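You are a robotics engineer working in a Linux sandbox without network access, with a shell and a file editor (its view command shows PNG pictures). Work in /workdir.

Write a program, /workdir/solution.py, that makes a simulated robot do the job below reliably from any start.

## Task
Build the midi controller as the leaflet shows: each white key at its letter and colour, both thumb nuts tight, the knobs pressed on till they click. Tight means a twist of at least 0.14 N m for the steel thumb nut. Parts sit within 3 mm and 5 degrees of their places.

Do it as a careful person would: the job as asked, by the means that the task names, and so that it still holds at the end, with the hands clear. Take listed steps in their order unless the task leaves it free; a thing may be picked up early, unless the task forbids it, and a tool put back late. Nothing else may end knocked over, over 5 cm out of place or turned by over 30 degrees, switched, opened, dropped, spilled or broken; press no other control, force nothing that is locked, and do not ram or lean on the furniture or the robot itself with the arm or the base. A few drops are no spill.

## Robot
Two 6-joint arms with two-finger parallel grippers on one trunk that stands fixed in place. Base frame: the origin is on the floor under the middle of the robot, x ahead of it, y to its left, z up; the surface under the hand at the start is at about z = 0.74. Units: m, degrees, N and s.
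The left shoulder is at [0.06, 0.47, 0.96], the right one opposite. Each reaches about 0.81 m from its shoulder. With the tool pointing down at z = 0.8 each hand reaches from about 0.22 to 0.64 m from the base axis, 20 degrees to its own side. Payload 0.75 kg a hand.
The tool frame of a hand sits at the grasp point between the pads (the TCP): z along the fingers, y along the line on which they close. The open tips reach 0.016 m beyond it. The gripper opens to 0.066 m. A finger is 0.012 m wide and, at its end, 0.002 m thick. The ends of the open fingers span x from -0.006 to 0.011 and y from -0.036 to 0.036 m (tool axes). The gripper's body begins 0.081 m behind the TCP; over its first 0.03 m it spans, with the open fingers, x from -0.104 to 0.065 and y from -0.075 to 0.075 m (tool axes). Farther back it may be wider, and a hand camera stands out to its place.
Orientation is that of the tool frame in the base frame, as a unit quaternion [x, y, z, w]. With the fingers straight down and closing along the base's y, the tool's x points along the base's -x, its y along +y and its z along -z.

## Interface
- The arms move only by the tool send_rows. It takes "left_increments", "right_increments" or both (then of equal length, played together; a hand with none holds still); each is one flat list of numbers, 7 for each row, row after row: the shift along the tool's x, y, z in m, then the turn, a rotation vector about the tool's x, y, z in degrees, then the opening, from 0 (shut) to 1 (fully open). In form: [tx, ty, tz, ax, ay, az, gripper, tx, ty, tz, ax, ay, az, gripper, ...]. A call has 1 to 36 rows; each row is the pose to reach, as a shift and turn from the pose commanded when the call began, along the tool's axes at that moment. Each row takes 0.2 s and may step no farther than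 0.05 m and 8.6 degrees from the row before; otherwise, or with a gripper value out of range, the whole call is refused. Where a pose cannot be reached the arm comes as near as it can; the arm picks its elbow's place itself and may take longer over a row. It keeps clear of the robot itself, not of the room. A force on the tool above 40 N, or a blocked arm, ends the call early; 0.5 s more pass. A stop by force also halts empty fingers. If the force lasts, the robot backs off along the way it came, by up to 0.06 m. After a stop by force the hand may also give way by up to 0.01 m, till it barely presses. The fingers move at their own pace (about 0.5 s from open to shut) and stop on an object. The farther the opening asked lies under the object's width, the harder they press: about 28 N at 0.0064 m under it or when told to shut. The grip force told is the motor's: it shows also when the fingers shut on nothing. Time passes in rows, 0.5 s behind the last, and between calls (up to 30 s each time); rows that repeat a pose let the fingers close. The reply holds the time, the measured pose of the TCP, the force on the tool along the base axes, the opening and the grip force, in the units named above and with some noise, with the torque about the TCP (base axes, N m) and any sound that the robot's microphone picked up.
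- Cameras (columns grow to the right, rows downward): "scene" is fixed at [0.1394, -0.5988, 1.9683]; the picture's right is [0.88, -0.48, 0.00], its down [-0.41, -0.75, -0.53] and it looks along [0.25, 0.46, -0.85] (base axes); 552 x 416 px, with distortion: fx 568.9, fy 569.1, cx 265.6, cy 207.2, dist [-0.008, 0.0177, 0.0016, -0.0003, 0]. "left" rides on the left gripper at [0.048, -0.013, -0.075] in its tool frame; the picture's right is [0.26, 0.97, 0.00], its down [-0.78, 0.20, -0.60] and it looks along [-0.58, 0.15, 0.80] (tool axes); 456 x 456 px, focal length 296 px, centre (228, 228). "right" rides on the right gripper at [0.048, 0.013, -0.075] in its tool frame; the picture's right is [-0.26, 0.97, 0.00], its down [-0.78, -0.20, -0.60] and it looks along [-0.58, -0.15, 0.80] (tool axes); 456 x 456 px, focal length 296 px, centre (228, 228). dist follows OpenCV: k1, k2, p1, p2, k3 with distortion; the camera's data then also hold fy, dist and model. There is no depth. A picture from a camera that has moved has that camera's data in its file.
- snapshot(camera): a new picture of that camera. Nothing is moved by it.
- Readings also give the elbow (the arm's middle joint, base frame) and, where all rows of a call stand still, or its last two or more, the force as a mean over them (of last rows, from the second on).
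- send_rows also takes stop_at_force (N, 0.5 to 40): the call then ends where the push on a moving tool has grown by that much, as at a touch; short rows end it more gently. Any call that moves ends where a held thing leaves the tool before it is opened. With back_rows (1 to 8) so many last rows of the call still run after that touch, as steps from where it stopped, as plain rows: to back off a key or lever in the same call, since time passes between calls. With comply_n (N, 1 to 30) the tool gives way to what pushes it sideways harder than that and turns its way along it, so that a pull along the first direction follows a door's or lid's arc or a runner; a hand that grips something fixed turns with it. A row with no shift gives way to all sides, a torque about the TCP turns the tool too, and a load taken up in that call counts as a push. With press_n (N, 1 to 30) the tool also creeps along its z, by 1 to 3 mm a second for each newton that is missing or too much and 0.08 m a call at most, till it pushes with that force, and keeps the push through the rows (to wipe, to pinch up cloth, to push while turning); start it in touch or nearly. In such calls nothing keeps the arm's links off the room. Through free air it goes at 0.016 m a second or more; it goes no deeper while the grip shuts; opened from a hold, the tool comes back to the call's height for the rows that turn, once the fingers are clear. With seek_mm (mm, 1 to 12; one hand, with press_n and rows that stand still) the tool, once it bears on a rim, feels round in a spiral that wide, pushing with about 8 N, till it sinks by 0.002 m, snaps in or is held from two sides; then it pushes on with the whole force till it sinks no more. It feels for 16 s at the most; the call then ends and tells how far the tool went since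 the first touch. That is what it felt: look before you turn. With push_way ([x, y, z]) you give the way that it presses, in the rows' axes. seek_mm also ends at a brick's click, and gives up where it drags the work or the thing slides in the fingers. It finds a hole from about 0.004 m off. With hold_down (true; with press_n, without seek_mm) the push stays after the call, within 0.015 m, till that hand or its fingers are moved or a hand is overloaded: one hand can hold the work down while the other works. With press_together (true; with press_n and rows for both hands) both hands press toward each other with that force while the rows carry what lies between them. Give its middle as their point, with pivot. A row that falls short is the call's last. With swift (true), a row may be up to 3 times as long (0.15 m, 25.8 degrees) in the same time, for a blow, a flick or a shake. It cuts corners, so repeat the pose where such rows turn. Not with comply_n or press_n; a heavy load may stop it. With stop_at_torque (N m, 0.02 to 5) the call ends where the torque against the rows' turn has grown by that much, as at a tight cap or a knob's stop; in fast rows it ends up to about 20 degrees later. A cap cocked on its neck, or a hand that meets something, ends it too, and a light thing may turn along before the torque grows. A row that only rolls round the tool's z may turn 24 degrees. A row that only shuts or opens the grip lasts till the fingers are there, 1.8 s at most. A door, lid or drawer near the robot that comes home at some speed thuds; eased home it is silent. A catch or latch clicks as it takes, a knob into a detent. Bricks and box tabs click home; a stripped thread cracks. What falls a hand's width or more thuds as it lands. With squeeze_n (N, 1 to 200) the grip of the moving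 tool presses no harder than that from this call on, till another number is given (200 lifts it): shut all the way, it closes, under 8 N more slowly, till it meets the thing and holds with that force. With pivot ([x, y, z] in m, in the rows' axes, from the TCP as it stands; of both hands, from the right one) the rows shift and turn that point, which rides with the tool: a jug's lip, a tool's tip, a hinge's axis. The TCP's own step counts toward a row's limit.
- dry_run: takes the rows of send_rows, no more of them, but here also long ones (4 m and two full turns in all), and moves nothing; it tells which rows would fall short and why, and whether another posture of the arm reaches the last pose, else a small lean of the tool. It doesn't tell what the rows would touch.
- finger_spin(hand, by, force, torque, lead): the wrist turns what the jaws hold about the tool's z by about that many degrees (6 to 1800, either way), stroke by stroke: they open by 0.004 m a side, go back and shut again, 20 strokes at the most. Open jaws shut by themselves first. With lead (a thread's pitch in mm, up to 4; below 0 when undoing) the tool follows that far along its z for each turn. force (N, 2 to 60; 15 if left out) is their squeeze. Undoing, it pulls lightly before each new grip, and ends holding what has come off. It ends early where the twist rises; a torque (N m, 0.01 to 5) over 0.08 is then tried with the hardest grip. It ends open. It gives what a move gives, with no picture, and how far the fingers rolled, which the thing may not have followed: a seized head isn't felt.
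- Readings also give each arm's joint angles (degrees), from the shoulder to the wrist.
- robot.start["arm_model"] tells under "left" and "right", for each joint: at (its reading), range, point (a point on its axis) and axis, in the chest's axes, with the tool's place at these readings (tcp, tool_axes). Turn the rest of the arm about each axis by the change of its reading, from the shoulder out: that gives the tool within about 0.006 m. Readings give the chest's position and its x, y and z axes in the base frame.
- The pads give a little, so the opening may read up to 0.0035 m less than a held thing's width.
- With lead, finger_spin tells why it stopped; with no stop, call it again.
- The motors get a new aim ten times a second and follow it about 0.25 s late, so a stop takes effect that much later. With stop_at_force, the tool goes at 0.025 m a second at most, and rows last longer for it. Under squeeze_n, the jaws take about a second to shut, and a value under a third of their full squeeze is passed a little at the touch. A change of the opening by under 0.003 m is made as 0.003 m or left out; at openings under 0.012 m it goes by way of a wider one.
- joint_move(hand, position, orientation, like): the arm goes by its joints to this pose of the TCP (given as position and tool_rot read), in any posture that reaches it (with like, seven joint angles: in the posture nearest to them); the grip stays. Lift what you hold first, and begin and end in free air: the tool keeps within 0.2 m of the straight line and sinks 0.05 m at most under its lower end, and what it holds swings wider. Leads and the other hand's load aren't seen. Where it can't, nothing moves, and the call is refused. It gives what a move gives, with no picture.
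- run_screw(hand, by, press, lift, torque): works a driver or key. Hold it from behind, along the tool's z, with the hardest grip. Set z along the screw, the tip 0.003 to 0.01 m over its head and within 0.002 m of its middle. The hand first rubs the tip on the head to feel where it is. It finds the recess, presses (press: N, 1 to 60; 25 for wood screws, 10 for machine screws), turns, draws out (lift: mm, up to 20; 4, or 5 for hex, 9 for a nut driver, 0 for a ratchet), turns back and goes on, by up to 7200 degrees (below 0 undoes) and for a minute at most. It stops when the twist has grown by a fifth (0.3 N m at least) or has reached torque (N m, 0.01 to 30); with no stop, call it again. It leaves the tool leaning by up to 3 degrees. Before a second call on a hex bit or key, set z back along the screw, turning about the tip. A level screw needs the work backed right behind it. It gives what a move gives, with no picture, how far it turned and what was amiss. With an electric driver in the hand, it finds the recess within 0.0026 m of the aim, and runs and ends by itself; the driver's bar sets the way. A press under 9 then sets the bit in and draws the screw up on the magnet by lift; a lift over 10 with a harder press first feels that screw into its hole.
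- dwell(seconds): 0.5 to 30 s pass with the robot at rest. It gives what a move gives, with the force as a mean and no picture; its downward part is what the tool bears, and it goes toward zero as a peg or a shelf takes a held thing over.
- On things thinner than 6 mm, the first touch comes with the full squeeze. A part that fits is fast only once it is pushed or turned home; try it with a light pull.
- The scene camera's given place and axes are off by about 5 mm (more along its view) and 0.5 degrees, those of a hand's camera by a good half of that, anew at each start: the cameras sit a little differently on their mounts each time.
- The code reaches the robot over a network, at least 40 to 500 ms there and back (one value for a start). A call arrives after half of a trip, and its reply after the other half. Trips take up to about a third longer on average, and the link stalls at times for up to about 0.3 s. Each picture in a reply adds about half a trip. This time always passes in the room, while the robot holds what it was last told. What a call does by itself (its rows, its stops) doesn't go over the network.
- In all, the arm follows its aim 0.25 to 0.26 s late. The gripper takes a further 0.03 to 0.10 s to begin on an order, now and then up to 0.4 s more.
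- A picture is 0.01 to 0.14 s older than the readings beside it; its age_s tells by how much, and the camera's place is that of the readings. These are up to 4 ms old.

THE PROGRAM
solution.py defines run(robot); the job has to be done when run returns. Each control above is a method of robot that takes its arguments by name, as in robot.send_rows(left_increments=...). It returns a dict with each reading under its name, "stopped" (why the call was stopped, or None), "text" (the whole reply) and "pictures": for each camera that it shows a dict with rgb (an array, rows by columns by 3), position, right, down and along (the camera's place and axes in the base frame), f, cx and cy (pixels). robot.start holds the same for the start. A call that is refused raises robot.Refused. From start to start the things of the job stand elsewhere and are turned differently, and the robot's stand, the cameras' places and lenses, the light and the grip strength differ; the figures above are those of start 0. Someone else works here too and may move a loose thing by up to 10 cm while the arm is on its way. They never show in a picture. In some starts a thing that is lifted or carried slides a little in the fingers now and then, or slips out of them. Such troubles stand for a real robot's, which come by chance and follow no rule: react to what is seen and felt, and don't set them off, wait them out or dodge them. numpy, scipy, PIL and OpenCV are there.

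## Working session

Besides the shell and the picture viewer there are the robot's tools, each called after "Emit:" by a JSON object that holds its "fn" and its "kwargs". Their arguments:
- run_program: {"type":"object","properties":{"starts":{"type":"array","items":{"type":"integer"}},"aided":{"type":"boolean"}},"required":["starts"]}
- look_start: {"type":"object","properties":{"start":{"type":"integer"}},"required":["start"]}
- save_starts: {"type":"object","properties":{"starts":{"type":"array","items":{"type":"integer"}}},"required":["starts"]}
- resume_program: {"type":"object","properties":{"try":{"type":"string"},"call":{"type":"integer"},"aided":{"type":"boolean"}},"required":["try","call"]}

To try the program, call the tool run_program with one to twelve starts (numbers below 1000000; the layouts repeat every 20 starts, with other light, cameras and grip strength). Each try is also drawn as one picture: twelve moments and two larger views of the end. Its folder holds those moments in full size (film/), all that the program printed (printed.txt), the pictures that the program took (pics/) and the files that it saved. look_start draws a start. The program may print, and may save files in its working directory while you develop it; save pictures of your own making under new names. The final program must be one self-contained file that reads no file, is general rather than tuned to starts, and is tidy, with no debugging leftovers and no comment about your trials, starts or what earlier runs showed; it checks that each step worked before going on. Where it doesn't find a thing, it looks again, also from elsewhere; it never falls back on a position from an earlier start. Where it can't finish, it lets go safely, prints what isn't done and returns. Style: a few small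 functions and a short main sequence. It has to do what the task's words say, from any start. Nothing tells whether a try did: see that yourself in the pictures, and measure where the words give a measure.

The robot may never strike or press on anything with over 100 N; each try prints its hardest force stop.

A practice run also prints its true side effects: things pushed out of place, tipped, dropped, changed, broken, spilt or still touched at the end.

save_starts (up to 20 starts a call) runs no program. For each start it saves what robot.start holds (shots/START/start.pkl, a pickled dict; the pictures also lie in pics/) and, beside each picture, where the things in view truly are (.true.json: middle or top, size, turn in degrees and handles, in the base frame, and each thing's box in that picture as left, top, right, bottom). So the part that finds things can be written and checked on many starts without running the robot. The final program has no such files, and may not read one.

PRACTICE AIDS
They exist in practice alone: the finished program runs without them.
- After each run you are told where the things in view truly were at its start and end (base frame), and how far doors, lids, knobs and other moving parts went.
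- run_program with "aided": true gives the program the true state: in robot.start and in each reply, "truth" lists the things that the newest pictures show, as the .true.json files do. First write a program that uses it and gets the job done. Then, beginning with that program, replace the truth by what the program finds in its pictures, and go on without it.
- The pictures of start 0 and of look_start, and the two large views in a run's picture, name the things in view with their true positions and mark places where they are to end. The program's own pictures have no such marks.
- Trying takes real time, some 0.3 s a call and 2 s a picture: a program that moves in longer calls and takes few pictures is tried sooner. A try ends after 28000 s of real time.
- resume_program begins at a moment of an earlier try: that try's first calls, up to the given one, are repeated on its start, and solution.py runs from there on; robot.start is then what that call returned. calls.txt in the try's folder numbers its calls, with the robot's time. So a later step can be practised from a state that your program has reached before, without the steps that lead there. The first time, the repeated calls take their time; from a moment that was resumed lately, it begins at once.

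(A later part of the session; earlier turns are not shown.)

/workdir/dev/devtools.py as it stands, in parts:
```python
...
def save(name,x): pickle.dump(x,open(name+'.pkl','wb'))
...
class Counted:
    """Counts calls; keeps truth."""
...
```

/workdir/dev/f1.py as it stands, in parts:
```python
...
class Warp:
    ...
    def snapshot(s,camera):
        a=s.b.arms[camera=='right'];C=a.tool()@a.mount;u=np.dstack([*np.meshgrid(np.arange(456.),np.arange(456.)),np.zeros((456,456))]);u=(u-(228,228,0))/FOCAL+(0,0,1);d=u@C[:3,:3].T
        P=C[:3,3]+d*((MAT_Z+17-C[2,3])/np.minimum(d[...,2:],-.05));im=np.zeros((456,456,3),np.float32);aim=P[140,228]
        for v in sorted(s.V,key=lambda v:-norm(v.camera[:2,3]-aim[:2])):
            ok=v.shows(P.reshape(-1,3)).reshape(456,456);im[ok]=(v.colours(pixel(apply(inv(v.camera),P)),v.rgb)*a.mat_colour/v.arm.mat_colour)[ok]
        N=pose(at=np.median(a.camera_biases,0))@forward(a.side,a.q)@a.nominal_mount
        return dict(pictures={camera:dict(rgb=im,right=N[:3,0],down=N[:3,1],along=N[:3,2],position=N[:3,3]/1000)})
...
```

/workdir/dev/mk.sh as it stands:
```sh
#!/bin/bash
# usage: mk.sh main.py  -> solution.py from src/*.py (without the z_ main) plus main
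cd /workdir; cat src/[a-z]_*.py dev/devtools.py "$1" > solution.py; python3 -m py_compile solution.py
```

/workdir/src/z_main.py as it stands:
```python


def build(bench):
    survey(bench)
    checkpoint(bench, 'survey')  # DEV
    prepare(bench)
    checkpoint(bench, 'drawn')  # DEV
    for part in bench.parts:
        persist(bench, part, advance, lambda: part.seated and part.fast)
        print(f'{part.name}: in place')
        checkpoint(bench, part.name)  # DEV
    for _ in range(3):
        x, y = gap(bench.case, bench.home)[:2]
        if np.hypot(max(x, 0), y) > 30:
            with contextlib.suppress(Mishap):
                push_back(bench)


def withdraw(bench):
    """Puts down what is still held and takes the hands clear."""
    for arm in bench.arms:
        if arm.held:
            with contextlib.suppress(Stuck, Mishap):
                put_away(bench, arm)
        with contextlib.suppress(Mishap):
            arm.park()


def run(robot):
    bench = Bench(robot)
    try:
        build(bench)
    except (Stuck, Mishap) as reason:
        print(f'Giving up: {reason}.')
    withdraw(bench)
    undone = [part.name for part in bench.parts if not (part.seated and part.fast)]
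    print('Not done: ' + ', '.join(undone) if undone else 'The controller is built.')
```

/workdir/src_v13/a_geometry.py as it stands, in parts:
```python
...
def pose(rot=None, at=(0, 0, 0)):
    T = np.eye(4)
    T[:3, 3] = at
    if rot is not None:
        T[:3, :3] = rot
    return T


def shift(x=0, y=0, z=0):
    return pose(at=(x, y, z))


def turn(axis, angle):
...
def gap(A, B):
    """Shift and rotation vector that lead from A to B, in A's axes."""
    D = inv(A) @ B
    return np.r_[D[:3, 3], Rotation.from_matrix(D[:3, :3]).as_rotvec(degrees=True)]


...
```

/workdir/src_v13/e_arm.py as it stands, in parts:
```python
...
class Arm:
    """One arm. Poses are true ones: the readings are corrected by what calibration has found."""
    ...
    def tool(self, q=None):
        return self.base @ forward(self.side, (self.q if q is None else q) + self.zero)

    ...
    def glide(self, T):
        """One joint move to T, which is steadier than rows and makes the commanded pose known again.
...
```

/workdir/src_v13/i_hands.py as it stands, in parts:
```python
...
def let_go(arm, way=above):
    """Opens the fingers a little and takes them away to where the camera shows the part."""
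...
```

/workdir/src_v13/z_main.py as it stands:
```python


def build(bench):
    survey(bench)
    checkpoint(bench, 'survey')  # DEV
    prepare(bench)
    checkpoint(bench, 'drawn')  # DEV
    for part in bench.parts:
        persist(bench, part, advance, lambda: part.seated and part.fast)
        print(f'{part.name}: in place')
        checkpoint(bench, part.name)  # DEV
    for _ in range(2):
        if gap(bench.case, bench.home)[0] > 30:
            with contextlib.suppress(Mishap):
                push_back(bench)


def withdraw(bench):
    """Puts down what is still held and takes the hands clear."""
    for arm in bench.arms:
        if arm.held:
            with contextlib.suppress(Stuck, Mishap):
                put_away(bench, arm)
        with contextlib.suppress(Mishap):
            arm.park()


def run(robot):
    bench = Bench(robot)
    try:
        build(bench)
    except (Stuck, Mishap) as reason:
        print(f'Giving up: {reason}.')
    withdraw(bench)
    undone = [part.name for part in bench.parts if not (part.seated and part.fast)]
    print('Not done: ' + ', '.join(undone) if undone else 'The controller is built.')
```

View /workdir/v/a.png

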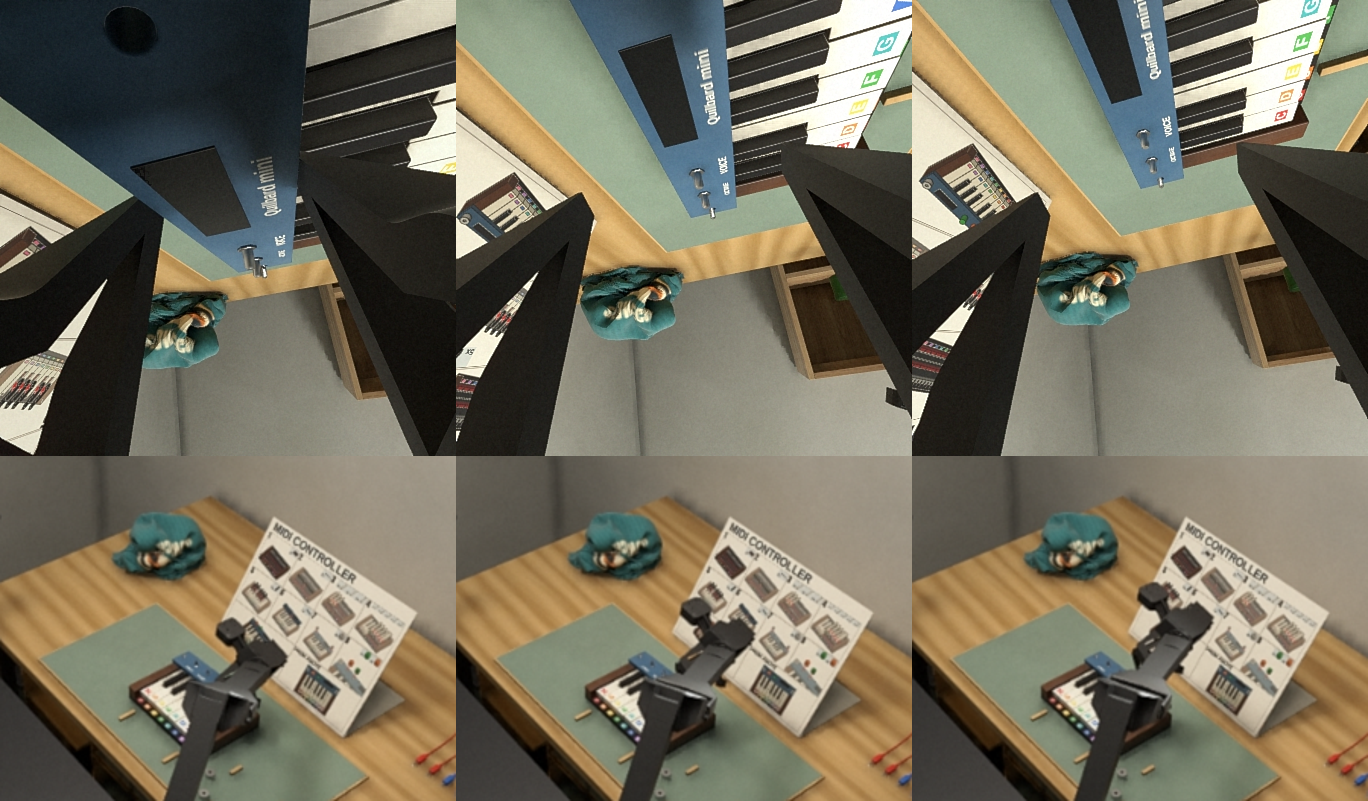

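```bash
cd /workdir; grep -l "control rail: in place" runs/*/printed.txt | wc -l; grep -H "^control rail:" runs/*/printed.txt | grep -v "in place" | cut -c1-170; sed -n 1,20p src/d_kit.py; sed -n 195,206p src/d_kit.py; ls runs | awk -F_ '{print $1}' | uniq -c | tail -22 | tr '\n' ' '
```

```text
70
runs/028_start19/printed.txt:control rail: stopped in row 5 (right hand): the held thing left the tool; the commanded pose is now the measured one
runs/028_start19/printed.txt:control rail: injected
runs/028_start19/printed.txt:control rail: injected
runs/028_start19/printed.txt:control rail: 1.0757575757575757 is not a number from 0 to 1
runs/028_start19/printed.txt:control rail: 1.0757575757575757 is not a number from 0 to 1
runs/028_start19/printed.txt:control rail: 1.0757575757575757 is not a number from 0 to 1
runs/028_start19/printed.txt:control rail: 1.0757575757575757 is not a number from 0 to 1
runs/028_start19/printed.txt:control rail: 1.0757575757575757 is not a number from 0 to 1
runs/028_start19/printed.txt:control rail: 1.0757575757575757 is not a number from 0 to 1
runs/028_start19/printed.txt:control rail: 1.0757575757575757 is not a number from 0 to 1
runs/028_start19/printed.txt:control rail: 1.0757575757575757 is not a number from 0 to 1
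runs/028_start19/printed.txt:control rail: 1.0757575757575757 is not a number from 0 to 1
runs/028_start19/printed.txt:control rail: 1.0757575757575757 is not a number from 0 to 1
runs/028_start19/printed.txt:control rail: 1.0757575757575757 is not a number from 0 to 1
runs/028_start19/printed.txt:control rail: 1.0757575757575757 is not a number from 0 to 1
runs/028_start19/printed.txt:control rail: 1.0757575757575757 is not a number from 0 to 1
runs/028_start19/printed.txt:control rail: 1.0757575757575757 is not a number from 0 to 1
runs/028_start19/printed.txt:control rail: 1.0757575757575757 is not a number from 0 to 1
runs/028_start19/printed.txt:control rail: 1.0757575757575757 is not a number from 0 to 1
runs/028_start19/printed.txt:control rail: 1.0757575757575757 is not a number from 0 to 1
runs/028_start19/printed.txt:control rail: 1.0757575757575757 is not a number from 0 to 1
runs/028_start5/printed.txt:control rail: injected
runs/028_start5/printed.txt:control rail: injected
runs/028_start5/printed.txt:control rail: the fingers missed
runs/028_start5/printed.txt:control rail: the fingers missed
runs/028_start5/printed.txt:control rail: there is no way to bring the control rail to its place
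runs/028_start5/printed.txt:control rail: there is no way to bring the control rail to its place
runs/029_start30/printed.txt:control rail: the control rail cannot be put in as it is held
runs/029_start30/printed.txt:control rail: the control rail is not where it was put
runs/029_start30/printed.txt:control rail: the control rail cannot be passed on as it is held
runs/029_start30/printed.txt:control rail: the control rail is not where it was put
runs/029_start30/printed.txt:control rail: the control rail is not where it was put
runs/029_start31/printed.txt:control rail: stopped in row 7 (right hand): the held thing left the tool; the commanded pose is now the measured one
runs/029_start32/printed.txt:control rail: the fingers missed
runs/029_start34/printed.txt:control rail: the control rail does not go down
runs/030_start53/printed.txt:control rail: the control rail has turned in the fingers
runs/031_start56/printed.txt:control rail: the control rail has turned in the fingers
runs/031_start62/printed.txt:control rail: stopped in row 5 (right hand): the held thing left the tool; the commanded pose is now the measured one
runs/031_start62/printed.txt:control rail: stopped in row 1 (right hand): the held thing left the tool; the commanded pose is now the measured one
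runs/036_start114/printed.txt:control rail: stopped in row 1 (left hand): the held thing left the tool; the commanded pose is now the measured one
runs/038_start238/printed.txt:control rail: the control rail has turned in the fingers
runs/038_start303/printed.txt:control rail: the control rail has turned in the fingers
runs/038_start303/printed.txt:control rail: stopped in row 8 (right hand): the held thing left the tool; the commanded pose is now the measured one
# ---------------------------------------------------------------- the kit
# A part's origin is the middle of its underside, x runs along it. The case's x runs from its letters to its hinge pins.

MAT_Z, TABLE_Z = 749.0, 740.0
BRIGHT, DARK, RED = (1, 1, 1), (-1, -1, -1), (1, -0.5, -0.5)
PITCH, HINGE_X, HOLE_X, KEY_BED, HINGE_TIP = 23.5, 59.55, 61.95, 19.5, 39.0
STUD_X, STUD_Y, STUD_TIP, CHEEK_TOP = 55.55, 106.5, 60.0, 39.5
# letter: label colour, the label's hue against the mat, and the two sides of the key's shank
WHITE_KEYS = {'C': ((200, 50, 50), (1.10, 0.02), -1.65, 11.05), 'D': ((235, 130, 45), (0.62, -0.28), -6.33, 6.33),
              'E': ((235, 200, 55), (0.27, -0.80), -11.05, 1.65), 'F': ((80, 170, 70), (-0.40, -0.42), -0.95, 11.05),
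              'G': ((50, 165, 165), (-0.52, 0.12), -4.34, 7.67), 'A': ((60, 100, 190), (-0.20, 0.56), -7.67, 4.34),
              'B': ((150, 70, 185), (0.52, 0.70), -11.05, 0.95), 'high C': ((230, 100, 150), (0.64, 0.28), -11.05, 11.05)}
BLACK_KEYS = {'C#': 72.83, 'D#': 44.65, 'F#': 3.36, 'G#': -23.5, 'A#': -50.36}
SHAFTS, SHAFT_Y, RAIL_TOP, SHAFT_TIP, KNOB_TOP = {'orange': -66.3, 'green': -26.3}, 2.2, 9.5, 23.0, 17.0


def label_y(letter):
    return (3.5 - list(WHITE_KEYS).index(letter)) * PITCH


    """The parts in the leaflet's order."""
    across = turn('z', -90)
    rail = shift(STUD_X, 0, CHEEK_TOP) @ across
    parts = [Part('contact strip', 'strip', strip_shape(), 'strip', shift(-22.5, 0, 10.7) @ across, [(-60, 0), (60, 0), (0, 0)], CHEEK_TOP - 10.7, 4,
                  [((x, 0, 2.3), 20, (x / 50) ** 2) for x in range(-60, 61, 20)] + [((x, 0, 5.5), 15.7, 5) for x in (-40, 0, 40)])]
    parts += [white_key(letter) for letter in WHITE_KEYS]
    parts += [Part(name + ' key', 'black', black_key_shape(), 'black', shift(HINGE_X - 38.9, y, KEY_BED), [(38.9, 0), (-30, 0)], HINGE_TIP - KEY_BED, 4,
                   [((x, 0, 17.5), 9.8, cost) for x, cost in ((-36, 2.4), (-20, 0.1), (-3, 0))] + [((25, 0, 5), 11.6, 0.3)])
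              for name, y in BLACK_KEYS.items()]
    parts += [Part('control rail', 'rail', rail_shape(), 'blue', rail, [(-STUD_Y, 0), (STUD_Y, 0), (0, 0)], STUD_TIP - CHEEK_TOP, 6,
                   [((x, 0, 2), 46, (x / 45) ** 2) for x in range(-75, 76, 15)])]
    parts += [Part(side + ' thumb nut', 'nut', round_shape([(7, 0, 5), (10, 5, 16)], (0, 16)), 'steel', rail @ shift(STUD_Y * SIGN[side], 0, RAIL_TOP),
      3 019       1 020       1 021       1 022       1 023       7 024       1 025       1 026      12 027      12 028      12 029      12 030      12 031       1 032       1 033       4 034       3 035      12 036      12 037      12 038       1 039       1 040 
```

```bash
cd /workdir; for f in $(ls runs/02[5-9]*/log.txt runs/03[0-6]*/log.txt 2>/dev/null); do awk -v f=$f '/MOVE control rail/{p=1} /MOVE (left|right) thumb|MOVE shove/{p=0} p&&/(  end|sticks|feel|MISHAP)/{print f": "$0}' $f; done | cut -c1-190 | head -90
```

```text
runs/027_start20/log.txt:   end [ 0.49 -0.47  1.09 -0.08 -0.5   1.54] drop 1.999997500223845
runs/027_start20/log.txt:   end [ 0.46  0.28 -0.14  0.45  0.39  0.09] drop 10.999983990352234
runs/027_start20/log.txt:   end [0.01 0.32 1.33 0.02 0.13 1.02] drop 0.0
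runs/027_start20/log.txt:   end [ 0.04 -0.43  2.12  0.04 -0.3   1.93] drop 0.0
runs/027_start20/log.txt:   end [-0.45 -1.15  0.06 -0.49 -0.73 -0.48] drop 7.999951708176127
runs/027_start20/log.txt:   end [-0.04  0.27  1.8  -0.04  0.33  0.86] drop 7.999957675738415
runs/027_start20/log.txt:   end [ 0.5  -0.86  6.55  0.49 -0.35  5.74] drop 8.999774801761987
runs/027_start20/log.txt:   end [0.09 0.02 0.83 0.09 0.21 0.25] drop 8.999956234921342
runs/027_start20/log.txt:   end [-0.2   0.19 -0.25 -0.2   0.44 -0.42] drop 6.999976314596211
runs/027_start20/log.txt: MISHAP the high C key is not where it was
runs/027_start20/log.txt:   end [ 0.32  0.46  0.13  0.32  0.54 -0.91] drop 11.99982601443753
runs/027_start20/log.txt: MISHAP the C# key is not where it was
runs/027_start21/log.txt: MISHAP stopped in row 4 (right hand): the held thing left the tool; the commanded pose is now the measured one
runs/027_start21/log.txt:   end [-1.56 -0.59  0.18 -1.1  -0.56  1.15] drop 4.999995007251233
runs/027_start21/log.txt:   end [ 0.42  0.92 -1.35  0.44  0.76 -1.23] drop 12.999969591032709
runs/027_start23/log.txt:   end [-1.32 -0.2   0.34 -1.31 -0.19 -0.46] drop 4.999975365820479
runs/027_start23/log.txt:   end [ 0.03  0.04 -0.05  0.03 -0.39 -0.15] drop 12.999983652517358
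runs/027_start23/log.txt:   end [-0.5  -0.39  1.2  -0.51 -0.67  0.05] drop 6.999984898228831
runs/027_start23/log.txt:   end [0.43 0.2  0.06 0.42 0.1  0.01] drop 6.999914485318641
runs/027_start23/log.txt:   end [-0.06  0.57  0.01 -0.07  0.19 -0.31] drop 7.9999289537887535
runs/027_start23/log.txt:   end [-0.   -0.05 -0.08 -0.   -0.09 -0.58] drop 6.999966755920923
runs/027_start23/log.txt:   end [-0.29 -0.37 -0.66 -0.27 -0.23  0.15] drop 6.999849987167067
runs/027_start23/log.txt:   end [ 0.03  1.   -0.81 -0.01  0.7  -0.55] drop 9.999858917422443
runs/027_start23/log.txt:   end [-0.25 -0.71  0.29 -0.2   0.01  0.54] drop 9.99999545041294
runs/027_start23/log.txt:   end [-1.14  0.44  2.9  -1.15  0.22  2.64] drop 0.9999730848415993
runs/027_start23/log.txt:   end [ 0.44 -0.61 -0.57  0.44 -0.61 -0.38] drop 0.0
runs/027_start23/log.txt:   end [-0.85 -0.51  0.51 -0.86 -0.6   0.61] drop 0.0
runs/027_start23/log.txt:   end [-0.2  -0.21 -0.59 -0.18 -0.05  0.25] drop 0.9999943818924066
runs/027_start23/log.txt: MISHAP the A# key is not where it was
runs/027_start23/log.txt: MISHAP the A# key is not where it was
runs/027_start23/log.txt: MISHAP the A# key is not where it was
runs/027_start23/log.txt: MISHAP the A# key is not where it was
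runs/027_start23/log.txt: MISHAP the A# key is not where it was
runs/027_start23/log.txt: MISHAP the A# key is not where it was
runs/027_start23/log.txt: MISHAP the A# key is not where it was
runs/027_start23/log.txt: MISHAP the A# key is not where it was
runs/027_start23/log.txt: MISHAP the A# key is not where it was
runs/027_start23/log.txt: MISHAP the A# key is not where it was
runs/027_start24/log.txt:   end [-0.31  0.85 -0.79 -0.51  0.88  1.43] drop 4.999981696047872
runs/027_start24/log.txt:   end [ 0.5  -0.36  0.05  0.5  -0.42 -0.37] drop 11.999984109657817
runs/027_start24/log.txt:   end [-0.38 -1.22  0.02 -0.38 -1.19 -0.31] drop 7.9999949911715476
runs/027_start24/log.txt:   end [ 0.18  0.31 -0.47  0.18  0.33 -0.66] drop 10.999984558090318
runs/027_start24/log.txt:   end [ 0.26 -0.21 -0.98  0.27 -0.53 -1.28] drop 8.999943118524243
runs/027_start24/log.txt:   end [ 0.13  0.55  0.95  0.15  0.71 -0.8 ] drop 7.999967132845768
runs/027_start24/log.txt:   end [ 0.15 -0.67  6.01  0.24 -0.25  2.75] drop 7.999949119972484
runs/027_start24/log.txt:   end [ 0.27 -1.75  7.07  0.32 -1.61  4.34] drop 6.999867709636646
runs/027_start24/log.txt:   end [ 0.55 -0.04  1.72  0.56  0.08  1.13] drop 7.999996029067461
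runs/027_start24/log.txt:   end [-1.21 -0.33 -0.14 -1.19 -0.17 -0.15] drop 7.999982478394827
runs/027_start24/log.txt:   end [-0.54 -1.25  1.03 -0.53 -0.86  0.53] drop 12.999957717085522
runs/027_start24/log.txt: MISHAP the C# key is not where it was
runs/027_start24/log.txt: MISHAP the C# key is not where it was
runs/027_start24/log.txt: MISHAP the C# key is not where it was put
runs/027_start24/log.txt: MISHAP the fingers missed
runs/027_start24/log.txt: MISHAP the C# key is not where it was
runs/027_start24/log.txt: MISHAP the C# key is not where it was
runs/027_start24/log.txt: MISHAP the C# key is not where it was
runs/027_start24/log.txt: MISHAP the C# key is not where it was
runs/027_start24/log.txt: MISHAP the C# key is not where it was
runs/027_start24/log.txt: MISHAP the C# key is not where it was
runs/027_start26/log.txt:   end [-0.99  1.02 -0.29 -0.77  1.    0.05] drop 5.999982219016307
runs/027_start26/log.txt:   end [-0.3   0.23  1.26 -0.3   0.1   0.75] drop 11.999987984232348
runs/027_start26/log.txt:   end [-0.75 -0.19  0.05 -0.74 -0.04  0.26] drop 0.9999855732650076
runs/027_start26/log.txt:   end [ 0.57  0.17  1.    0.53 -0.19  0.8 ] drop 8.999991121920061
runs/027_start26/log.txt:   end [-0.74 -0.49 -0.19 -0.73 -0.63  0.06] drop 7.999994502343952
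runs/027_start26/log.txt:   end [-0.06  0.6   0.14 -0.06  0.5  -0.29] drop 7.999982777107903
runs/027_start26/log.txt:   end [1.6  0.69 8.88 1.66 0.26 4.67] drop 7.9998677976793715
runs/027_start26/log.txt:   end [ 0.44  0.66  0.5   0.46  0.79 -0.79] drop 8.999811679452705
runs/027_start26/log.txt:   end [-0.69 -0.13 -0.86 -0.73 -0.53 -1.04] drop 6.999899217384723
runs/027_start26/log.txt:   end [-0.43 -0.87 -0.94 -0.42 -0.64 -0.39] drop 10.999941988636465
runs/027_start26/log.txt: MISHAP the C# key is not where it was
runs/027_start26/log.txt: MISHAP the C# key is not where it was
runs/027_start26/log.txt: MISHAP the C# key is not where it was
runs/027_start26/log.txt: MISHAP the C# key is not where it was
runs/027_start26/log.txt: MISHAP the C# key is not where it was
runs/027_start26/log.txt: MISHAP the C# key is not where it was
runs/027_start26/log.txt: MISHAP the C# key is not where it was
runs/027_start26/log.txt: MISHAP the C# key is not where it was
runs/027_start26/log.txt: MISHAP the C# key is not where it was
runs/027_start26/log.txt: MISHAP the C# key is not where it was
runs/027_start27/log.txt:   end [ 0.27 -0.91  0.29  0.39 -0.91  0.65] drop 5.999967494469047
runs/027_start38/log.txt:   end [-1.51  1.29 -0.08 -1.56  1.3  -0.72] drop 4.999996903463444
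runs/028_start0/log.txt:   end [0.84 0.6  0.92 0.85 0.6  0.31 0.84 0.6  0.62] drop 6.02947932891691
runs/028_start0/log.txt:   end [-0.53 -0.38 -1.04 -0.55 -0.14 -1.05] drop 13.128105465573071
runs/028_start0/log.txt:   end [-0.43 -0.23  0.06 -0.42 -0.32 -0.32] drop 0.8481305702839563
runs/028_start0/log.txt:   end [ 0.08 -0.7   0.46  0.08 -0.5   0.31] drop 0.3755641881516567
runs/028_start0/log.txt:   end [-0.41 -0.22  3.5  -0.35 -0.53  1.39] drop 9.169368683802077
runs/028_start0/log.txt:   end [-0.42 -0.52 -0.61 -0.42 -0.43 -0.71] drop 9.855911832072934
runs/028_start0/log.txt:   end [-0.07 -0.    0.07 -0.07  0.11 -0.19] drop 9.679838917714505
runs/028_start0/log.txt:   end [ 0.04 -0.77  9.28  0.07 -0.69  6.95] drop 8.57946923639065
runs/028_start0/log.txt:   end [-0.34  0.33 -1.2  -0.34  0.23 -0.96] drop 8.554190499833794
```

```bash
cd /workdir; cat > dev/m12.py <<'E'


def run(robot):
    r=Counted(robot);a=Arm(r,'right');a.grip=0
    def snap(): r.snapshot(camera='right')
    low=a.tool();snap()
    pivot=low[:3,3]+(0,160,0)
    aim=shift(z=-2)@low
    for s in (0,1.5,-1.5,3,-3,4.5,-4.5,0):
        a.glide(pose(at=pivot)@turn('z',np.degrees(s/213))@pose(at=-pivot)@aim)
        print(s,(a.tool()-low)[:3,3],a.force,gap(low,a.tool())[3:]);snap()
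    let_go(a);snap()
E
dev/mk.sh dev/m12.py
```

```text
(no output)
```

Emit:
{"fn": "resume_program", "kwargs": {"try": "038_start303", "call": 1057}}

```text
start 303: the program ran to its end; ended at 1561 s after 21 calls; force stops 0; side effects: none; picture: runs/041_start303/film.png
truly, at the start (base frame, m): contact strip middle [0.45, -0.3, 0.762], turned -90.0 degrees; low c key middle [0.567, 0.203, 0.756], turned -90.0 degrees; black key middle [0.565, -0.22, 0.761], turned -90.0 degrees; d key middle [0.402, 0.151, 0.756], turned -90.0 degrees; black key middle [0.565, -0.261, 0.761], turned -90.0 degrees; e key middle [0.567, 0.099, 0.756], turned -90.0 degrees; f key middle [0.373, 0.348, 0.747], turned 132.0 degrees; black key middle [0.565, -0.302, 0.761], turned -90.0 degrees; g key middle [0.402, 0.099, 0.756], turned -90.0 degrees; black key middle [0.565, -0.343, 0.761], turned -90.0 degrees; a key middle [0.567, 0.151, 0.756], turned -90.0 degrees; black key middle [0.525, -0.399, 0.761], turned -114.0 degrees; b key middle [0.402, 0.203, 0.756], turned -90.0 degrees; high c key middle [0.632, 0.341, 0.747], turned 78.0 degrees; control rail middle [0.367, -0.06, 0.768], turned -90.0 degrees; steel thumb nut middle [0.399, -0.22, 0.757], turned 28.0 degrees
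truly, at the end (base frame, m): low c key middle [0.486, 0.02, 0.776], turned -91.0 degrees; black key middle [0.509, -0.017, 0.781], turned -91.0 degrees; d key middle [0.486, -0.003, 0.776], turned -91.0 degrees; black key middle [0.509, -0.058, 0.781], turned -90.0 degrees; e key middle [0.486, -0.026, 0.776], turned -91.0 degrees; f key middle [0.485, -0.05, 0.776], turned -91.0 degrees; black key middle [0.507, -0.112, 0.781], turned -91.0 degrees; g key middle [0.485, -0.073, 0.776], turned -91.0 degrees; black key middle [0.508, -0.086, 0.781], turned -90.0 degrees; a key middle [0.484, -0.097, 0.776], turned -91.0 degrees; black key middle [0.51, 0.011, 0.781], turned -91.0 degrees; b key middle [0.484, -0.12, 0.776], turned -91.0 degrees; control rail middle [0.543, -0.063, 0.8], turned -91.0 degrees; steel thumb nut middle [0.399, -0.22, 0.757], turned 28.0 degrees; steel thumb nut middle [0.356, -0.253, 0.757], turned -179.0 degrees; orange knob middle [0.344, -0.288, 0.757], turned -5.0 degrees
0 [ 0.1  0.  -0. ] [-2.2 -2.3  9.8] [ 0.08 -0.23 -0.03]
1.5 [ 1.1 -0.5 -3.1] [-9.5 -3.4  1.5] [-0.41  0.   -0.21]
-1.5 [ 0.5 -1.  -4.9] [14.1  6.3 -4. ] [0.54 0.18 0.09]
3 [ 1.5 -1.2 -3.9] [-9.3 -4.7  1.3] [-0.37  0.29 -0.39]
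-3 [-0.  -2.4 -7. ] [14.7  6.  -4.7] [0.55 0.4  0.43]
4.5 [ 1.3 -1.2 -4.3] [-12.8  -5.5   2.2] [-0.79  0.34 -0.34]
-4.5 [-1.1 -3.2 -8. ] [14.8  5.7 -6.1] [0.73 0.52 0.72]
0 [-0.6 -2.8 -5.7] [-9.9 -4.2  0.6] [-0.14  0.27  0.39]
```

```bash
cd /workdir; cp dev/final_037.py solution.py; python3 - <<'E'
from PIL import Image
import glob
fs=sorted(glob.glob('runs/041_start303/pics/*_right.png'))
W=Image.new('RGB',(380*5,380*2))
for i,f in enumerate(fs): W.paste(Image.open(f).resize((380,380)),(380*(i%5),380*(i//5)))
W.save('v/a.png')
E
grep -h "  end" runs/03[0-6]*/log.txt | awk 'NF>=12' | wc -l; for f in runs/030_start53 runs/031_start56 runs/029_start34; do echo == $f; grep -n -A45 "MOVE control rail.* seat" $f/log.txt | cut -c1-170 | head -60; done
```

```text
73
== runs/030_start53
561:MOVE control rail right [0 0 2] -30 0 seat t 1754.1
562-  part control rail 0.92 0.92 288 [-0.51 -0.12 -0.09 -0.31 -0.69 -0.03]
563-  shot 115 fetch control rail
564-settle 1 [-1.03  0.33 -0.73 -1.04  0.33 -0.76]
565-  grip 45.5 [ 1.54  0.65  1.   -0.05  0.56  0.01]
566-  held 0.79 178 [-0.6  -0.06 -0.44 -0.03  0.11  0.05] w 45.5
567-  case 0.87 515 (array([-1.34, -0.23, -0.37, -0.28,  0.02, -0.25]), np.float64(-0.6))
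568-  miss [-1.55 -1.67 21.66  0.77 -1.87 21.86 -0.39 -1.77 21.76]
569-  shot 116 hover control rail
570-settle 4 [-0.05 -0.1  -0.82 -0.6  -0.05 -0.02 -0.32 -0.08 -0.42]
571-  held 0.82 175 [ 0.03 -0.08 -0.24 -0.39 -1.51  0.15] w 45.5
572-  case 0.72 400 (array([ 0.07, -0.14,  0.22, -0.01,  0.11, -0.11]), np.float64(-0.4))
573-  miss [ 0.21  0.33 -3.63 -0.62  0.56  2.93 -0.2   0.44 -0.35]
574-  shot 117 hover control rail
575-settle 1 [-0.13 -0.06 -0.16 -0.04 -0.07 -0.12 -0.08 -0.07 -0.14]
576-  sink [-0.68 -0.06  1.34 -0.57 -0.07  1.04 -0.63 -0.07  1.19] [1.5 1.6 1.7]
577-  sink [0.13 1.3  8.79 0.78 1.23 7.08 0.46 1.27 7.94] [-1.7 -2.   7.8]
578-  held 0.8 175 [-0.15 -0.15 -0.38 -1.   -7.26  0.67] w 45.5
579-  end [ 1.38 -0.43 -1.86 -0.73  0.84 17.8   0.32  0.2   7.97] drop 3.539151320480755
580-  shot 118 end control rail
581-MISHAP the control rail has turned in the fingers
582-  held 0.82 176 [ 0.    0.02  0.03 -0.16 -0.65  0.02] w 45.5
583-settle 0 [-1.17 -1.87 -3.1  -1.18 -1.89 -3.15]
584-  part control rail 0.83 0.83 263 [ 2.04  0.15  0.39  0.02 -0.31 -0.24]
585-  shot 119 down control rail
586:MOVE control rail right [15  0  2] -24 1 seat t 1821.1
587-  part control rail 0.83 0.83 204 [-1.13  0.16  0.39 -1.08  0.03  0.03]
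588-  shot 120 fetch control rail
589-settle 2 [ 0.47  0.33  0.03  0.45  0.24 -0.05]
590-  grip 45.5 [-0.26 -0.59 -0.43  0.19 -0.15 -0.26]
591-  held 0.81 170 [ 0.15 -0.22 -0.12 -0.18 -0.16  0.15] w 45.5
592-  case 0.82 304 (array([ 0.76, -0.01,  0.46,  0.58, -0.06,  0.24]), np.float64(0.0))
593-  miss [-4.86  0.91 16.78 -4.15  0.87 20.35 -4.5   0.89 18.57]
594-  shot 121 hover control rail
595-settle 5 [ 0.27 -0.63 -0.78 -0.25 -0.58 -0.12  0.01 -0.6  -0.45]
596-  held 0.82 173 [ 0.17 -0.21 -0.2  -0.14  0.02  0.19] w 45.5
597-  case 0.6 202 (array([-0.52,  0.85, -0.4 ,  0.1 ,  0.09, -0.08]), np.float64(-0.4))
598-  miss [ 0.19 -1.58 -0.91  0.13 -1.57  0.73  0.16 -1.57 -0.09]
599-  shot 122 hover control rail
600-settle 6 [ 0.7  -0.35 -1.05  0.51 -0.34 -0.66  0.61 -0.34 -0.86]
601-  sink [ 1.48 -0.24  1.21  0.67 -0.17  1.87  1.08 -0.2   1.54] [1.2 1.1 1.7]
602-  sink [ 1.39 -0.35 -0.11  0.82 -0.3   0.48  1.1  -0.33  0.18] [1.5 2.1 1.5]
603-  held 0.7 159 [ 0.13 -0.22 -0.22 -0.06  0.46  0.23] w 45.5
604-  end [ 1.55 -0.41 -1.04  0.74 -0.33  1.21  1.14 -0.37  0.08] drop 3.576970209651904
605-  shot 123 end control rail
606-  trim [ 0.9  -0.37 -1.44  0.69 -0.35  0.81  0.79 -0.36 -0.32] [ 8.   4.3 -4.1]
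607-  case 0.75 510 (array([ 0.21, -0.82,  0.95, -0.24, -0.05, -0.1 ]), np.float64(0.6))
608-  case 0.84 1432 (array([ 0.35,  0.27, -0.95, -0.09,  0.01,  0.4 ]), np.float64(-0.4))
609-  seat control rail 0.73 0.73 374 [ 0.43 -1.04  0.15  0.43  0.32  0.    0.43 -0.36  0.08]
610-  shot 124 in control rail
611-  shot 125 in control rail
612-CHECKPOINT control rail 1223 cpu 152
613-MOVE left thumb nut right [2.86 0.   5.  ] 40 1 seat t 1908.0
614-  part left thumb nut 0.99 0.99 39 [ 0.04 -0.2   0.11 -0.09  0.04  0.  ]
615-  shot 126 fetch left thumb nut
616-settle 3 [-0.51 -0.35 -0.21 -0.59 -0.33 -0.26]
617-  grip 18.9 [ 0.49  0.15  0.26  0.1  -0.01 -0.09]
618-  held 0.99 27 [ 0.05 -0.04 -0.2  -0.01 -0.05 -0.  ] w 18.9
619-  case 0.61 364 (array([-0.94, -0.32, -0.73,  0.12,  0.05, -0.32]), np.float64(-1.1))
620-  pin 0.99 9 [-0.67  0.59]
== runs/031_start56
483:MOVE control rail right [30  0  2] -30 1 seat t 1690.6
484-  part control rail 0.77 0.77 214 [-1.42 -0.67 -0.03 -1.5  -0.04  0.06]
485-  shot 99 fetch control rail
486-settle 1 [-1.18 -0.18 -0.29 -1.18 -0.21 -0.31]
487-  grip 45.2 [ 1.17  1.75  1.04 -0.34  0.18 -0.21]
488-  held 0.83 162 [-0.33 -0.14 -0.56  0.18 -0.34  0.3 ] w 45.2
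489-  case 0.67 245 (array([ 0.82, -1.05,  1.03,  0.43,  0.05, -0.48]), np.float64(1.1))
490-  miss [-1.33 -0.98 18.46 -1.75 -0.98 20.72 -1.54 -0.98 19.59]
491-  shot 100 hover control rail
492-settle 5 [ 0.7  -0.2   1.    0.66 -0.2   0.58  0.68 -0.2   0.79]
493-  held 0.83 160 [-0.31 -0.12 -0.67  0.16 -0.04  0.25] w 45.2
494-  case 0.41 98 (array([-1.17,  1.74, -1.51, -0.38, -0.09,  0.03]), np.float64(-0.4))
495-  shot 101 LOST control rail
496-  case 0.8 267 (array([-0.44,  1.01, -0.89, -0.44, -0.02,  0.45]), np.float64(0.2))
497-  held 0.84 161 [-0.22 -0.12 -0.65  0.11  0.04  0.21] w 45.2
498-  case 0.64 218 (array([ 0.49, -1.05,  0.77,  0.39,  0.02, -0.47]), np.float64(1.0))
499-  miss [-2.25 -1.56 15.04 -0.23 -1.49 19.29 -1.24 -1.53 17.17]
500-  shot 102 hover control rail
501-settle 11 [-2.49  2.83  0.95 -1.65  2.84  0.78 -2.07  2.84  0.86]
502-  held 0.74 124 [-0.8  -0.11  0.13  0.66  6.88  0.24] w 45.2
503-  case 0.42 111 (array([-1.23,  1.57, -1.47, -0.3 , -0.1 , -0.12]), np.float64(-0.5))
504-  shot 103 LOST control rail
505-  case 0.79 219 (array([-0.78, -0.58, -1.07, -0.35, -0.01,  0.29]), np.float64(-0.1))
506-MISHAP the control rail has turned in the fingers
507-  held 0.79 132 [ 0.2  -0.05 -0.    0.22  0.53  0.02] w 45.2
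508-settle 0 [-0.82 -1.79 -3.36 -0.82 -1.83 -3.28]
509-  part control rail 0.8 0.8 210 [ 1.5   0.76 -2.64 -1.97 -0.17 -0.14]
510-  shot 104 down control rail
511:MOVE control rail right [15  0  2] -30 1 seat t 1834.3
512-  part control rail 0.79 0.79 182 [ 0.21 -0.7  -0.36 -1.46  0.12  0.06]
513-  shot 105 fetch control rail
514-settle 1 [ 0.54 -0.2   0.38  0.54 -0.17  0.4 ]
515-  grip 45.2 [ 0.53 -1.11  0.73 -0.09 -0.06  0.21]
516-  held 0.84 149 [-0.77 -0.14 -0.11 -0.22  0.08 -0.17] w 45.2
517-  case 0.7 239 (array([ 0.34, -0.14,  1.01,  0.28, -0.06, -0.44]), np.float64(0.9))
518-  miss [-4.    2.17 15.65 -0.15  2.27 19.2  -2.07  2.22 17.42]
519-  shot 106 hover control rail
520-settle 4 [-0.47 -0.16 -0.55 -0.61 -0.17 -0.23 -0.54 -0.16 -0.39]
521-  held 0.85 153 [-0.73 -0.11 -0.19 -0.3   0.24 -0.19] w 45.2
522-  case 0.56 144 (array([ 0.37, -0.71,  0.33,  0.08, -0.01,  0.18]), np.float64(1.3))
523-  miss [-0.45  0.22 -1.58 -1.47  0.21 -0.33 -0.96  0.22 -0.96]
524-  shot 107 hover control rail
525-settle 2 [-0.1  -0.47 -1.27 -0.35 -0.47 -0.91 -0.22 -0.47 -1.09]
526-  sink [1.36 0.12 4.28 0.57 0.12 3.44 0.97 0.12 3.86] [1.8 0.5 4.9]
527-  feel [1.29 0.24 4.43] [10.4  5.6 -1.3]
528-  feel [0.06 0.37 3.99] [10.7  7.7 -1.8]
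529-  feel [-0.19  0.2   4.29] [-5.7 -2.7  0.9]
530-  feel [1.1  0.71 3.89] [-7.5 -5.8  1.3]
531-  feel [1.52 1.65 4.12] [-10.3  -7.9   1.1]
532-  feel [1.39 2.18 3.31] [13.5  8.4 -2.1]
533-  feel [-1.29  2.31  3.03] [ 9.4  7.5 -3.5]
534-  sink [-1.51  2.38  3.34 -0.37  2.41  2.54 -0.94  2.39  2.94] [-5.7 -2.3  2. ]
535-  held 0.67 122 [-0.61 -0.16 -0.45 -0.15  0.5  -0.15] w 45.2
536-  end [-1.19  2.12  2.96 -0.48  2.13  3.1  -0.84  2.13  3.03] drop 7.248013698457271
537-  shot 108 end control rail
538-  trim [-1.31  2.22  2.46 -0.58  2.23  2.6  -0.94  2.22  2.53] [ 8.1  7.3 -3.3]
539-  trim [-1.41  2.11  2.56 -0.68  2.12  2.7  -1.04  2.12  2.63] [12.7 12.1 -3.1]
540-  trim [-1.7   2.14  2.91 -0.68  2.17  2.42 -1.19  2.15  2.67] [15.5 13.1 -3.4]
541-  case 0.73 502 (array([-0.67,  0.44, -0.62, -0.11, -0.01, -0.25]), np.float64(0.6))
542-  case 0.76 1311 (array([-0.3 ,  0.58, -0.79, -0.27,  0.13,  0.49]), np.float64(-0.1))
== runs/029_start34
816:MOVE control rail left [-15   0   2] 24 1 seat t 1471.0
817-  part control rail 0.86 0.86 224 [ 1.02  0.28 -0.4  -0.68  0.05 -0.02]
818-  shot 160 fetch control rail
819-settle 2 [ 0.71 -0.33  0.63  0.73 -0.33  0.62]
820-  grip 45.2 [-0.11  0.69  0.42  0.03  0.34  0.03]
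821-  held 0.7 128 [-0.01  0.25 -0.6   0.08 -0.05 -0.03] w 45.2
822-  case 0.81 525 (array([-0.76,  0.83, -0.18,  0.25,  0.1 , -0.1 ]), np.float64(0.1))
823-  miss [-3.32  2.21 20.08 -3.82  2.16 19.29 -3.57  2.19 19.69]
824-  shot 161 hover control rail
825-settle 4 [-0.38 -0.05  0.78 -0.65 -0.07  0.35 -0.51 -0.06  0.56]
826-  held 0.75 131 [ 0.01  0.24 -0.64  0.01 -0.19 -0.05] w 45.2
827-  case 0.63 409 (array([ 0.79,  0.77, -1.02, -0.08, -0.01,  0.12]), np.float64(-0.9))
828-  miss [-0.33 -0.83  1.38 -0.96 -0.89  0.39 -0.65 -0.86  0.89]
829-  shot 162 hover control rail
830-settle 5 [-0.06  0.49 -0.11  0.43  0.54 -0.36  0.19  0.52 -0.24]
831-  sink [ 1.36 -0.74  3.    2.9  -0.58  4.31  2.13 -0.66  3.65] [ 3.9 -2.6  6.7]
832-  sink [ 0.95 -1.51  9.27  1.97 -1.39 11.72  1.46 -1.45 10.49] [-0.6  1.6 10.3]
833-  held 0.64 126 [-0.19  0.31 -0.67 -0.07  4.17 -0.1 ] w 45.2
834-  end [ 0.9  -2.26  2.41  1.93 -1.33 21.04  1.41 -1.8  11.73] drop -0.9934767354161522
835-  shot 163 end control rail
836-  held 0.7 132 [-0.24  0.27 -0.51 -0.02  4.04 -0.04] w 45.2
837-  case 0.74 469 (array([-0.69, -1.2 ,  1.09,  0.04, -0.01, -0.06]), np.float64(0.2))
838-  miss [-1.08  3.18 18.37 -0.9   3.21 16.64 -0.99  3.19 17.5 ]
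839-  shot 164 hover control rail
840-settle 4 [-0.24  0.39 -0.4  -0.41  0.38 -1.41 -0.32  0.39 -0.91]
841-  held 0.69 131 [-0.21  0.27 -0.59 -0.03  3.82 -0.05] w 45.2
842-  case 0.6 370 (array([ 0.69,  1.36, -1.15, -0.17,  0.02,  0.1 ]), np.float64(-1.0))
843-  miss [-0.18 -0.68  0.71 -0.84 -0.74 -1.7  -0.51 -0.71 -0.49]
844-  shot 165 hover control rail
845-settle 5 [ 0.42  0.42  0.36  0.6   0.44 -0.52  0.51  0.43 -0.08]
846-  sink [ 1.54 -0.13  3.7   2.18 -0.06  3.8   1.86 -0.09  3.75] [ 2.7 -0.7  7.4]
847-  sink [ 5.67 -4.35 19.14  7.48 -4.07 24.62  6.57 -4.21 21.88] [ 2.5 -0.5 16.3]
848-  held 0.71 137 [-0.09  0.26 -0.74 -0.    1.87 -0.1 ] w 45.2
849-  end [ 5.5  -4.13 22.37  7.65 -3.89 20.61  6.58 -4.01 21.49] drop -1.068716246917461
850-  shot 166 end control rail
851-  held 0.7 134 [-0.07  0.25 -0.75  0.01  1.67 -0.08] w 45.2
852-  case 0.75 474 (array([-0.67, -0.87,  1.1 ,  0.16, -0.02, -0.11]), np.float64(0.1))
853-  miss [-1.11  0.43 12.9  -1.46  0.41  9.99 -1.29  0.42 11.45]
854-  shot 167 hover control rail
855-settle 3 [-0.63  0.3  -0.21  0.13  0.38 -0.33 -0.25  0.34 -0.27]
856-  held 0.71 136 [-0.05  0.24 -0.79 -0.03  1.52 -0.09] w 45.2
857-  case 0.64 398 (array([ 1.12,  0.86, -0.83, -0.06,  0.02,  0.2 ]), np.float64(-0.7))
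858-  miss [-0.76 -0.51  0.31 -0.51 -0.48 -0.4  -0.64 -0.5  -0.05]
859-  shot 168 hover control rail
860-settle 4 [ 0.02  0.33  0.04  0.51  0.38 -0.58  0.26  0.36 -0.27]
861-  sink [ 1.65 -0.03  3.28  3.62  0.19  4.3   2.64  0.08  3.79] [ 4.6 -2.9  6.1]
--
886:MOVE control rail left [-30   0   2] 24 1 seat t 1772.0
887-  part control rail 0.71 0.71 158 [ 0.7  -0.5  -0.08 -0.45  0.39 -0.  ]
888-  shot 174 fetch control rail
889-settle 0 [-0.59 -0.57 -0.31 -0.63 -0.57 -0.3 ]
890-  grip 45.2 [ 0.05  0.29  0.24  0.   -0.27 -0.51]
891-  held 0.73 114 [-0.03  0.2  -0.56 -0.2   0.06  0.26] w 45.2
892-  case 0.78 477 (array([-1.63, -0.17, -0.19,  0.3 , -0.02, -0.33]), np.float64(-0.4))
893-  miss [-1.08  3.07 19.25 -2.9   2.91 18.14 -1.99  2.99 18.7 ]
894-  shot 175 hover control rail
895-settle 4 [ 0.08 -0.   -0.81  0.34  0.02 -0.22  0.21  0.01 -0.52]
896-  held 0.74 116 [-0.03  0.2  -0.57 -0.2   0.1   0.26] w 45.2
897-  case 0.65 389 (array([ 0.66,  0.95, -1.38,  0.1 , -0.04,  0.1 ]), np.float64(-1.8))
898-  miss [-0.12 -0.59 -0.6  -0.02 -0.59  0.46 -0.07 -0.59 -0.07]
```

View /workdir/v/a.png

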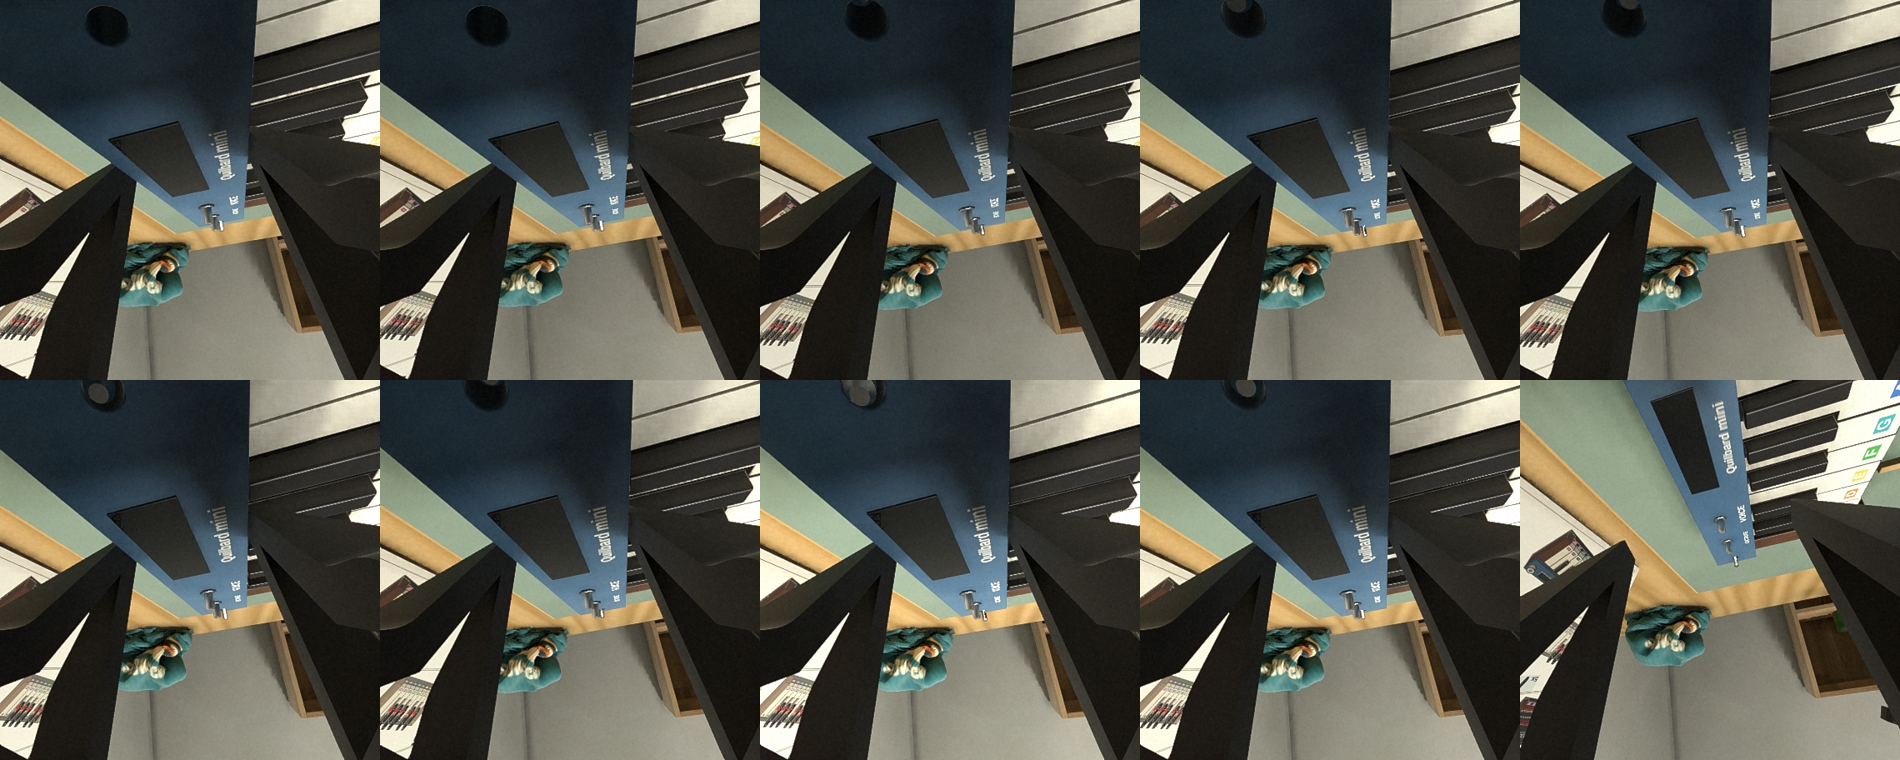

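```bash
cd /workdir; cp src_v13/k_job.py src_v13/z_main.py src/; diff -r src src_v13 && echo same; ls dev; cat dev/mk.sh dev/final.sh; cat dev/m5.py; grep -l "pickle.load" dev/m*.py; cat dev/m9.py dev/m8.py 2>/dev/null | head -70; sed -n 1,60p dev/common.py 2>/dev/null
```

```text
same
a1.py
a2.py
a3.py
a4.py
a5.py
a6.py
b1.pkl
b1.py
b2.py
b3.py
b4.py
b5.py
b6.py
b7.py
b8.py
b9.py
base.py
bench0.pkl
bench1.pkl
bench13.pkl
bench14.pkl
bench15.pkl
bench18.pkl
bench2.pkl
bench4.pkl
bench6.pkl
bench8.pkl
c1.py
c2.py
c3.py
c4.py
c5.py
c6.py
c7.py
c8.py
cal.pkl
casem.py
d1.py
d2.py
d3.py
d4.py
d5.py
d6.py
devtools.py
ds.py
e1.py
e2.py
e3.py
e4.py
e5.py
e6.py
ed.py
ends.py
ev.sh
exp.py
f1.py
f2.py
fake.py
final.sh
final_037.py
jm.py
k1.py
k2.py
k3.py
k4.py
k5.py
k6.py
k7.py
kin.py
lg.sh
lib.py
m1.py
m10.py
m11.py
m12.py
m2.py
m3.py
m4.py
m5.py
m6.py
m7.py
m9.py
mk.sh
mkr.sh
mont.py
p1.py
plot.py
py
q1.py
q2.py
res.py
s1.py
s2.py
s3.py
sh.py
sh2.py
sk.py
st.py
state.py
state1.py
state2.py
t1.py
t10.py
t2.py
t3.py
t4.py
t5.py
t6.py
t7.py
t8.py
t9.py
truth.pkl
undef.py
x1.py
x2.py
x3.py
x4.py
x5.py
x6.py
x7.py
x8.py
x9.py
#!/bin/bash
# usage: mk.sh main.py  -> solution.py from src/*.py (without the z_ main) plus main
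cd /workdir; cat src/[a-z]_*.py dev/devtools.py "$1" > solution.py; python3 -m py_compile solution.py
#!/bin/bash
cd /workdir; python3 - <<'P'
import glob,re
parts=[]
for f in sorted(glob.glob('src/[a-z]_*.py')):
    t='\n'.join(l.rstrip() for l in open(f).read().split('\n') if not l.rstrip().endswith('# DEV'))
    parts.append(t.strip('\n'))
s='\n\n\n'.join(parts)+'\n'
s=re.sub(r'\n{4,}','\n\n\n',s)
open('solution.py','w').write(s)
P
python3 -m py_compile solution.py && python3 dev/undef.py solution.py; wc -l solution.py; grep -nE "DEV|log\(|shot\(|save\(|trace\(|open\(|pickle|truth" solution.py
import traceback
def run(robot):
    b=dev_bench(robot);st=which(robot);log('start',st)
    try:
        if b.home is None: build(b)
        else:
            for p in b.parts:
                persist(b,p,advance,lambda:p.seated and p.fast);checkpoint(b,p.name)
    except Exception as e:
        print(traceback.format_exc()[-300:]);log(traceback.format_exc())
    checkpoint(b,'end')
    withdraw(b)
    print(sum(p.seated and p.fast for p in b.parts),'of 19',b.robot.n)
import traceback
def run(robot):
    b=dev_bench(robot);log('start')
    try:
        p=b.parts[0];find(b,p)
        persist(b,p,advance,lambda:p.seated and p.fast);checkpoint(b,p.name)
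    except Exception as e:
        print(traceback.format_exc()[-300:]);log(traceback.format_exc())
    print(sum(p.seated and p.fast for p in b.parts),'of 19',b.robot.n)
```

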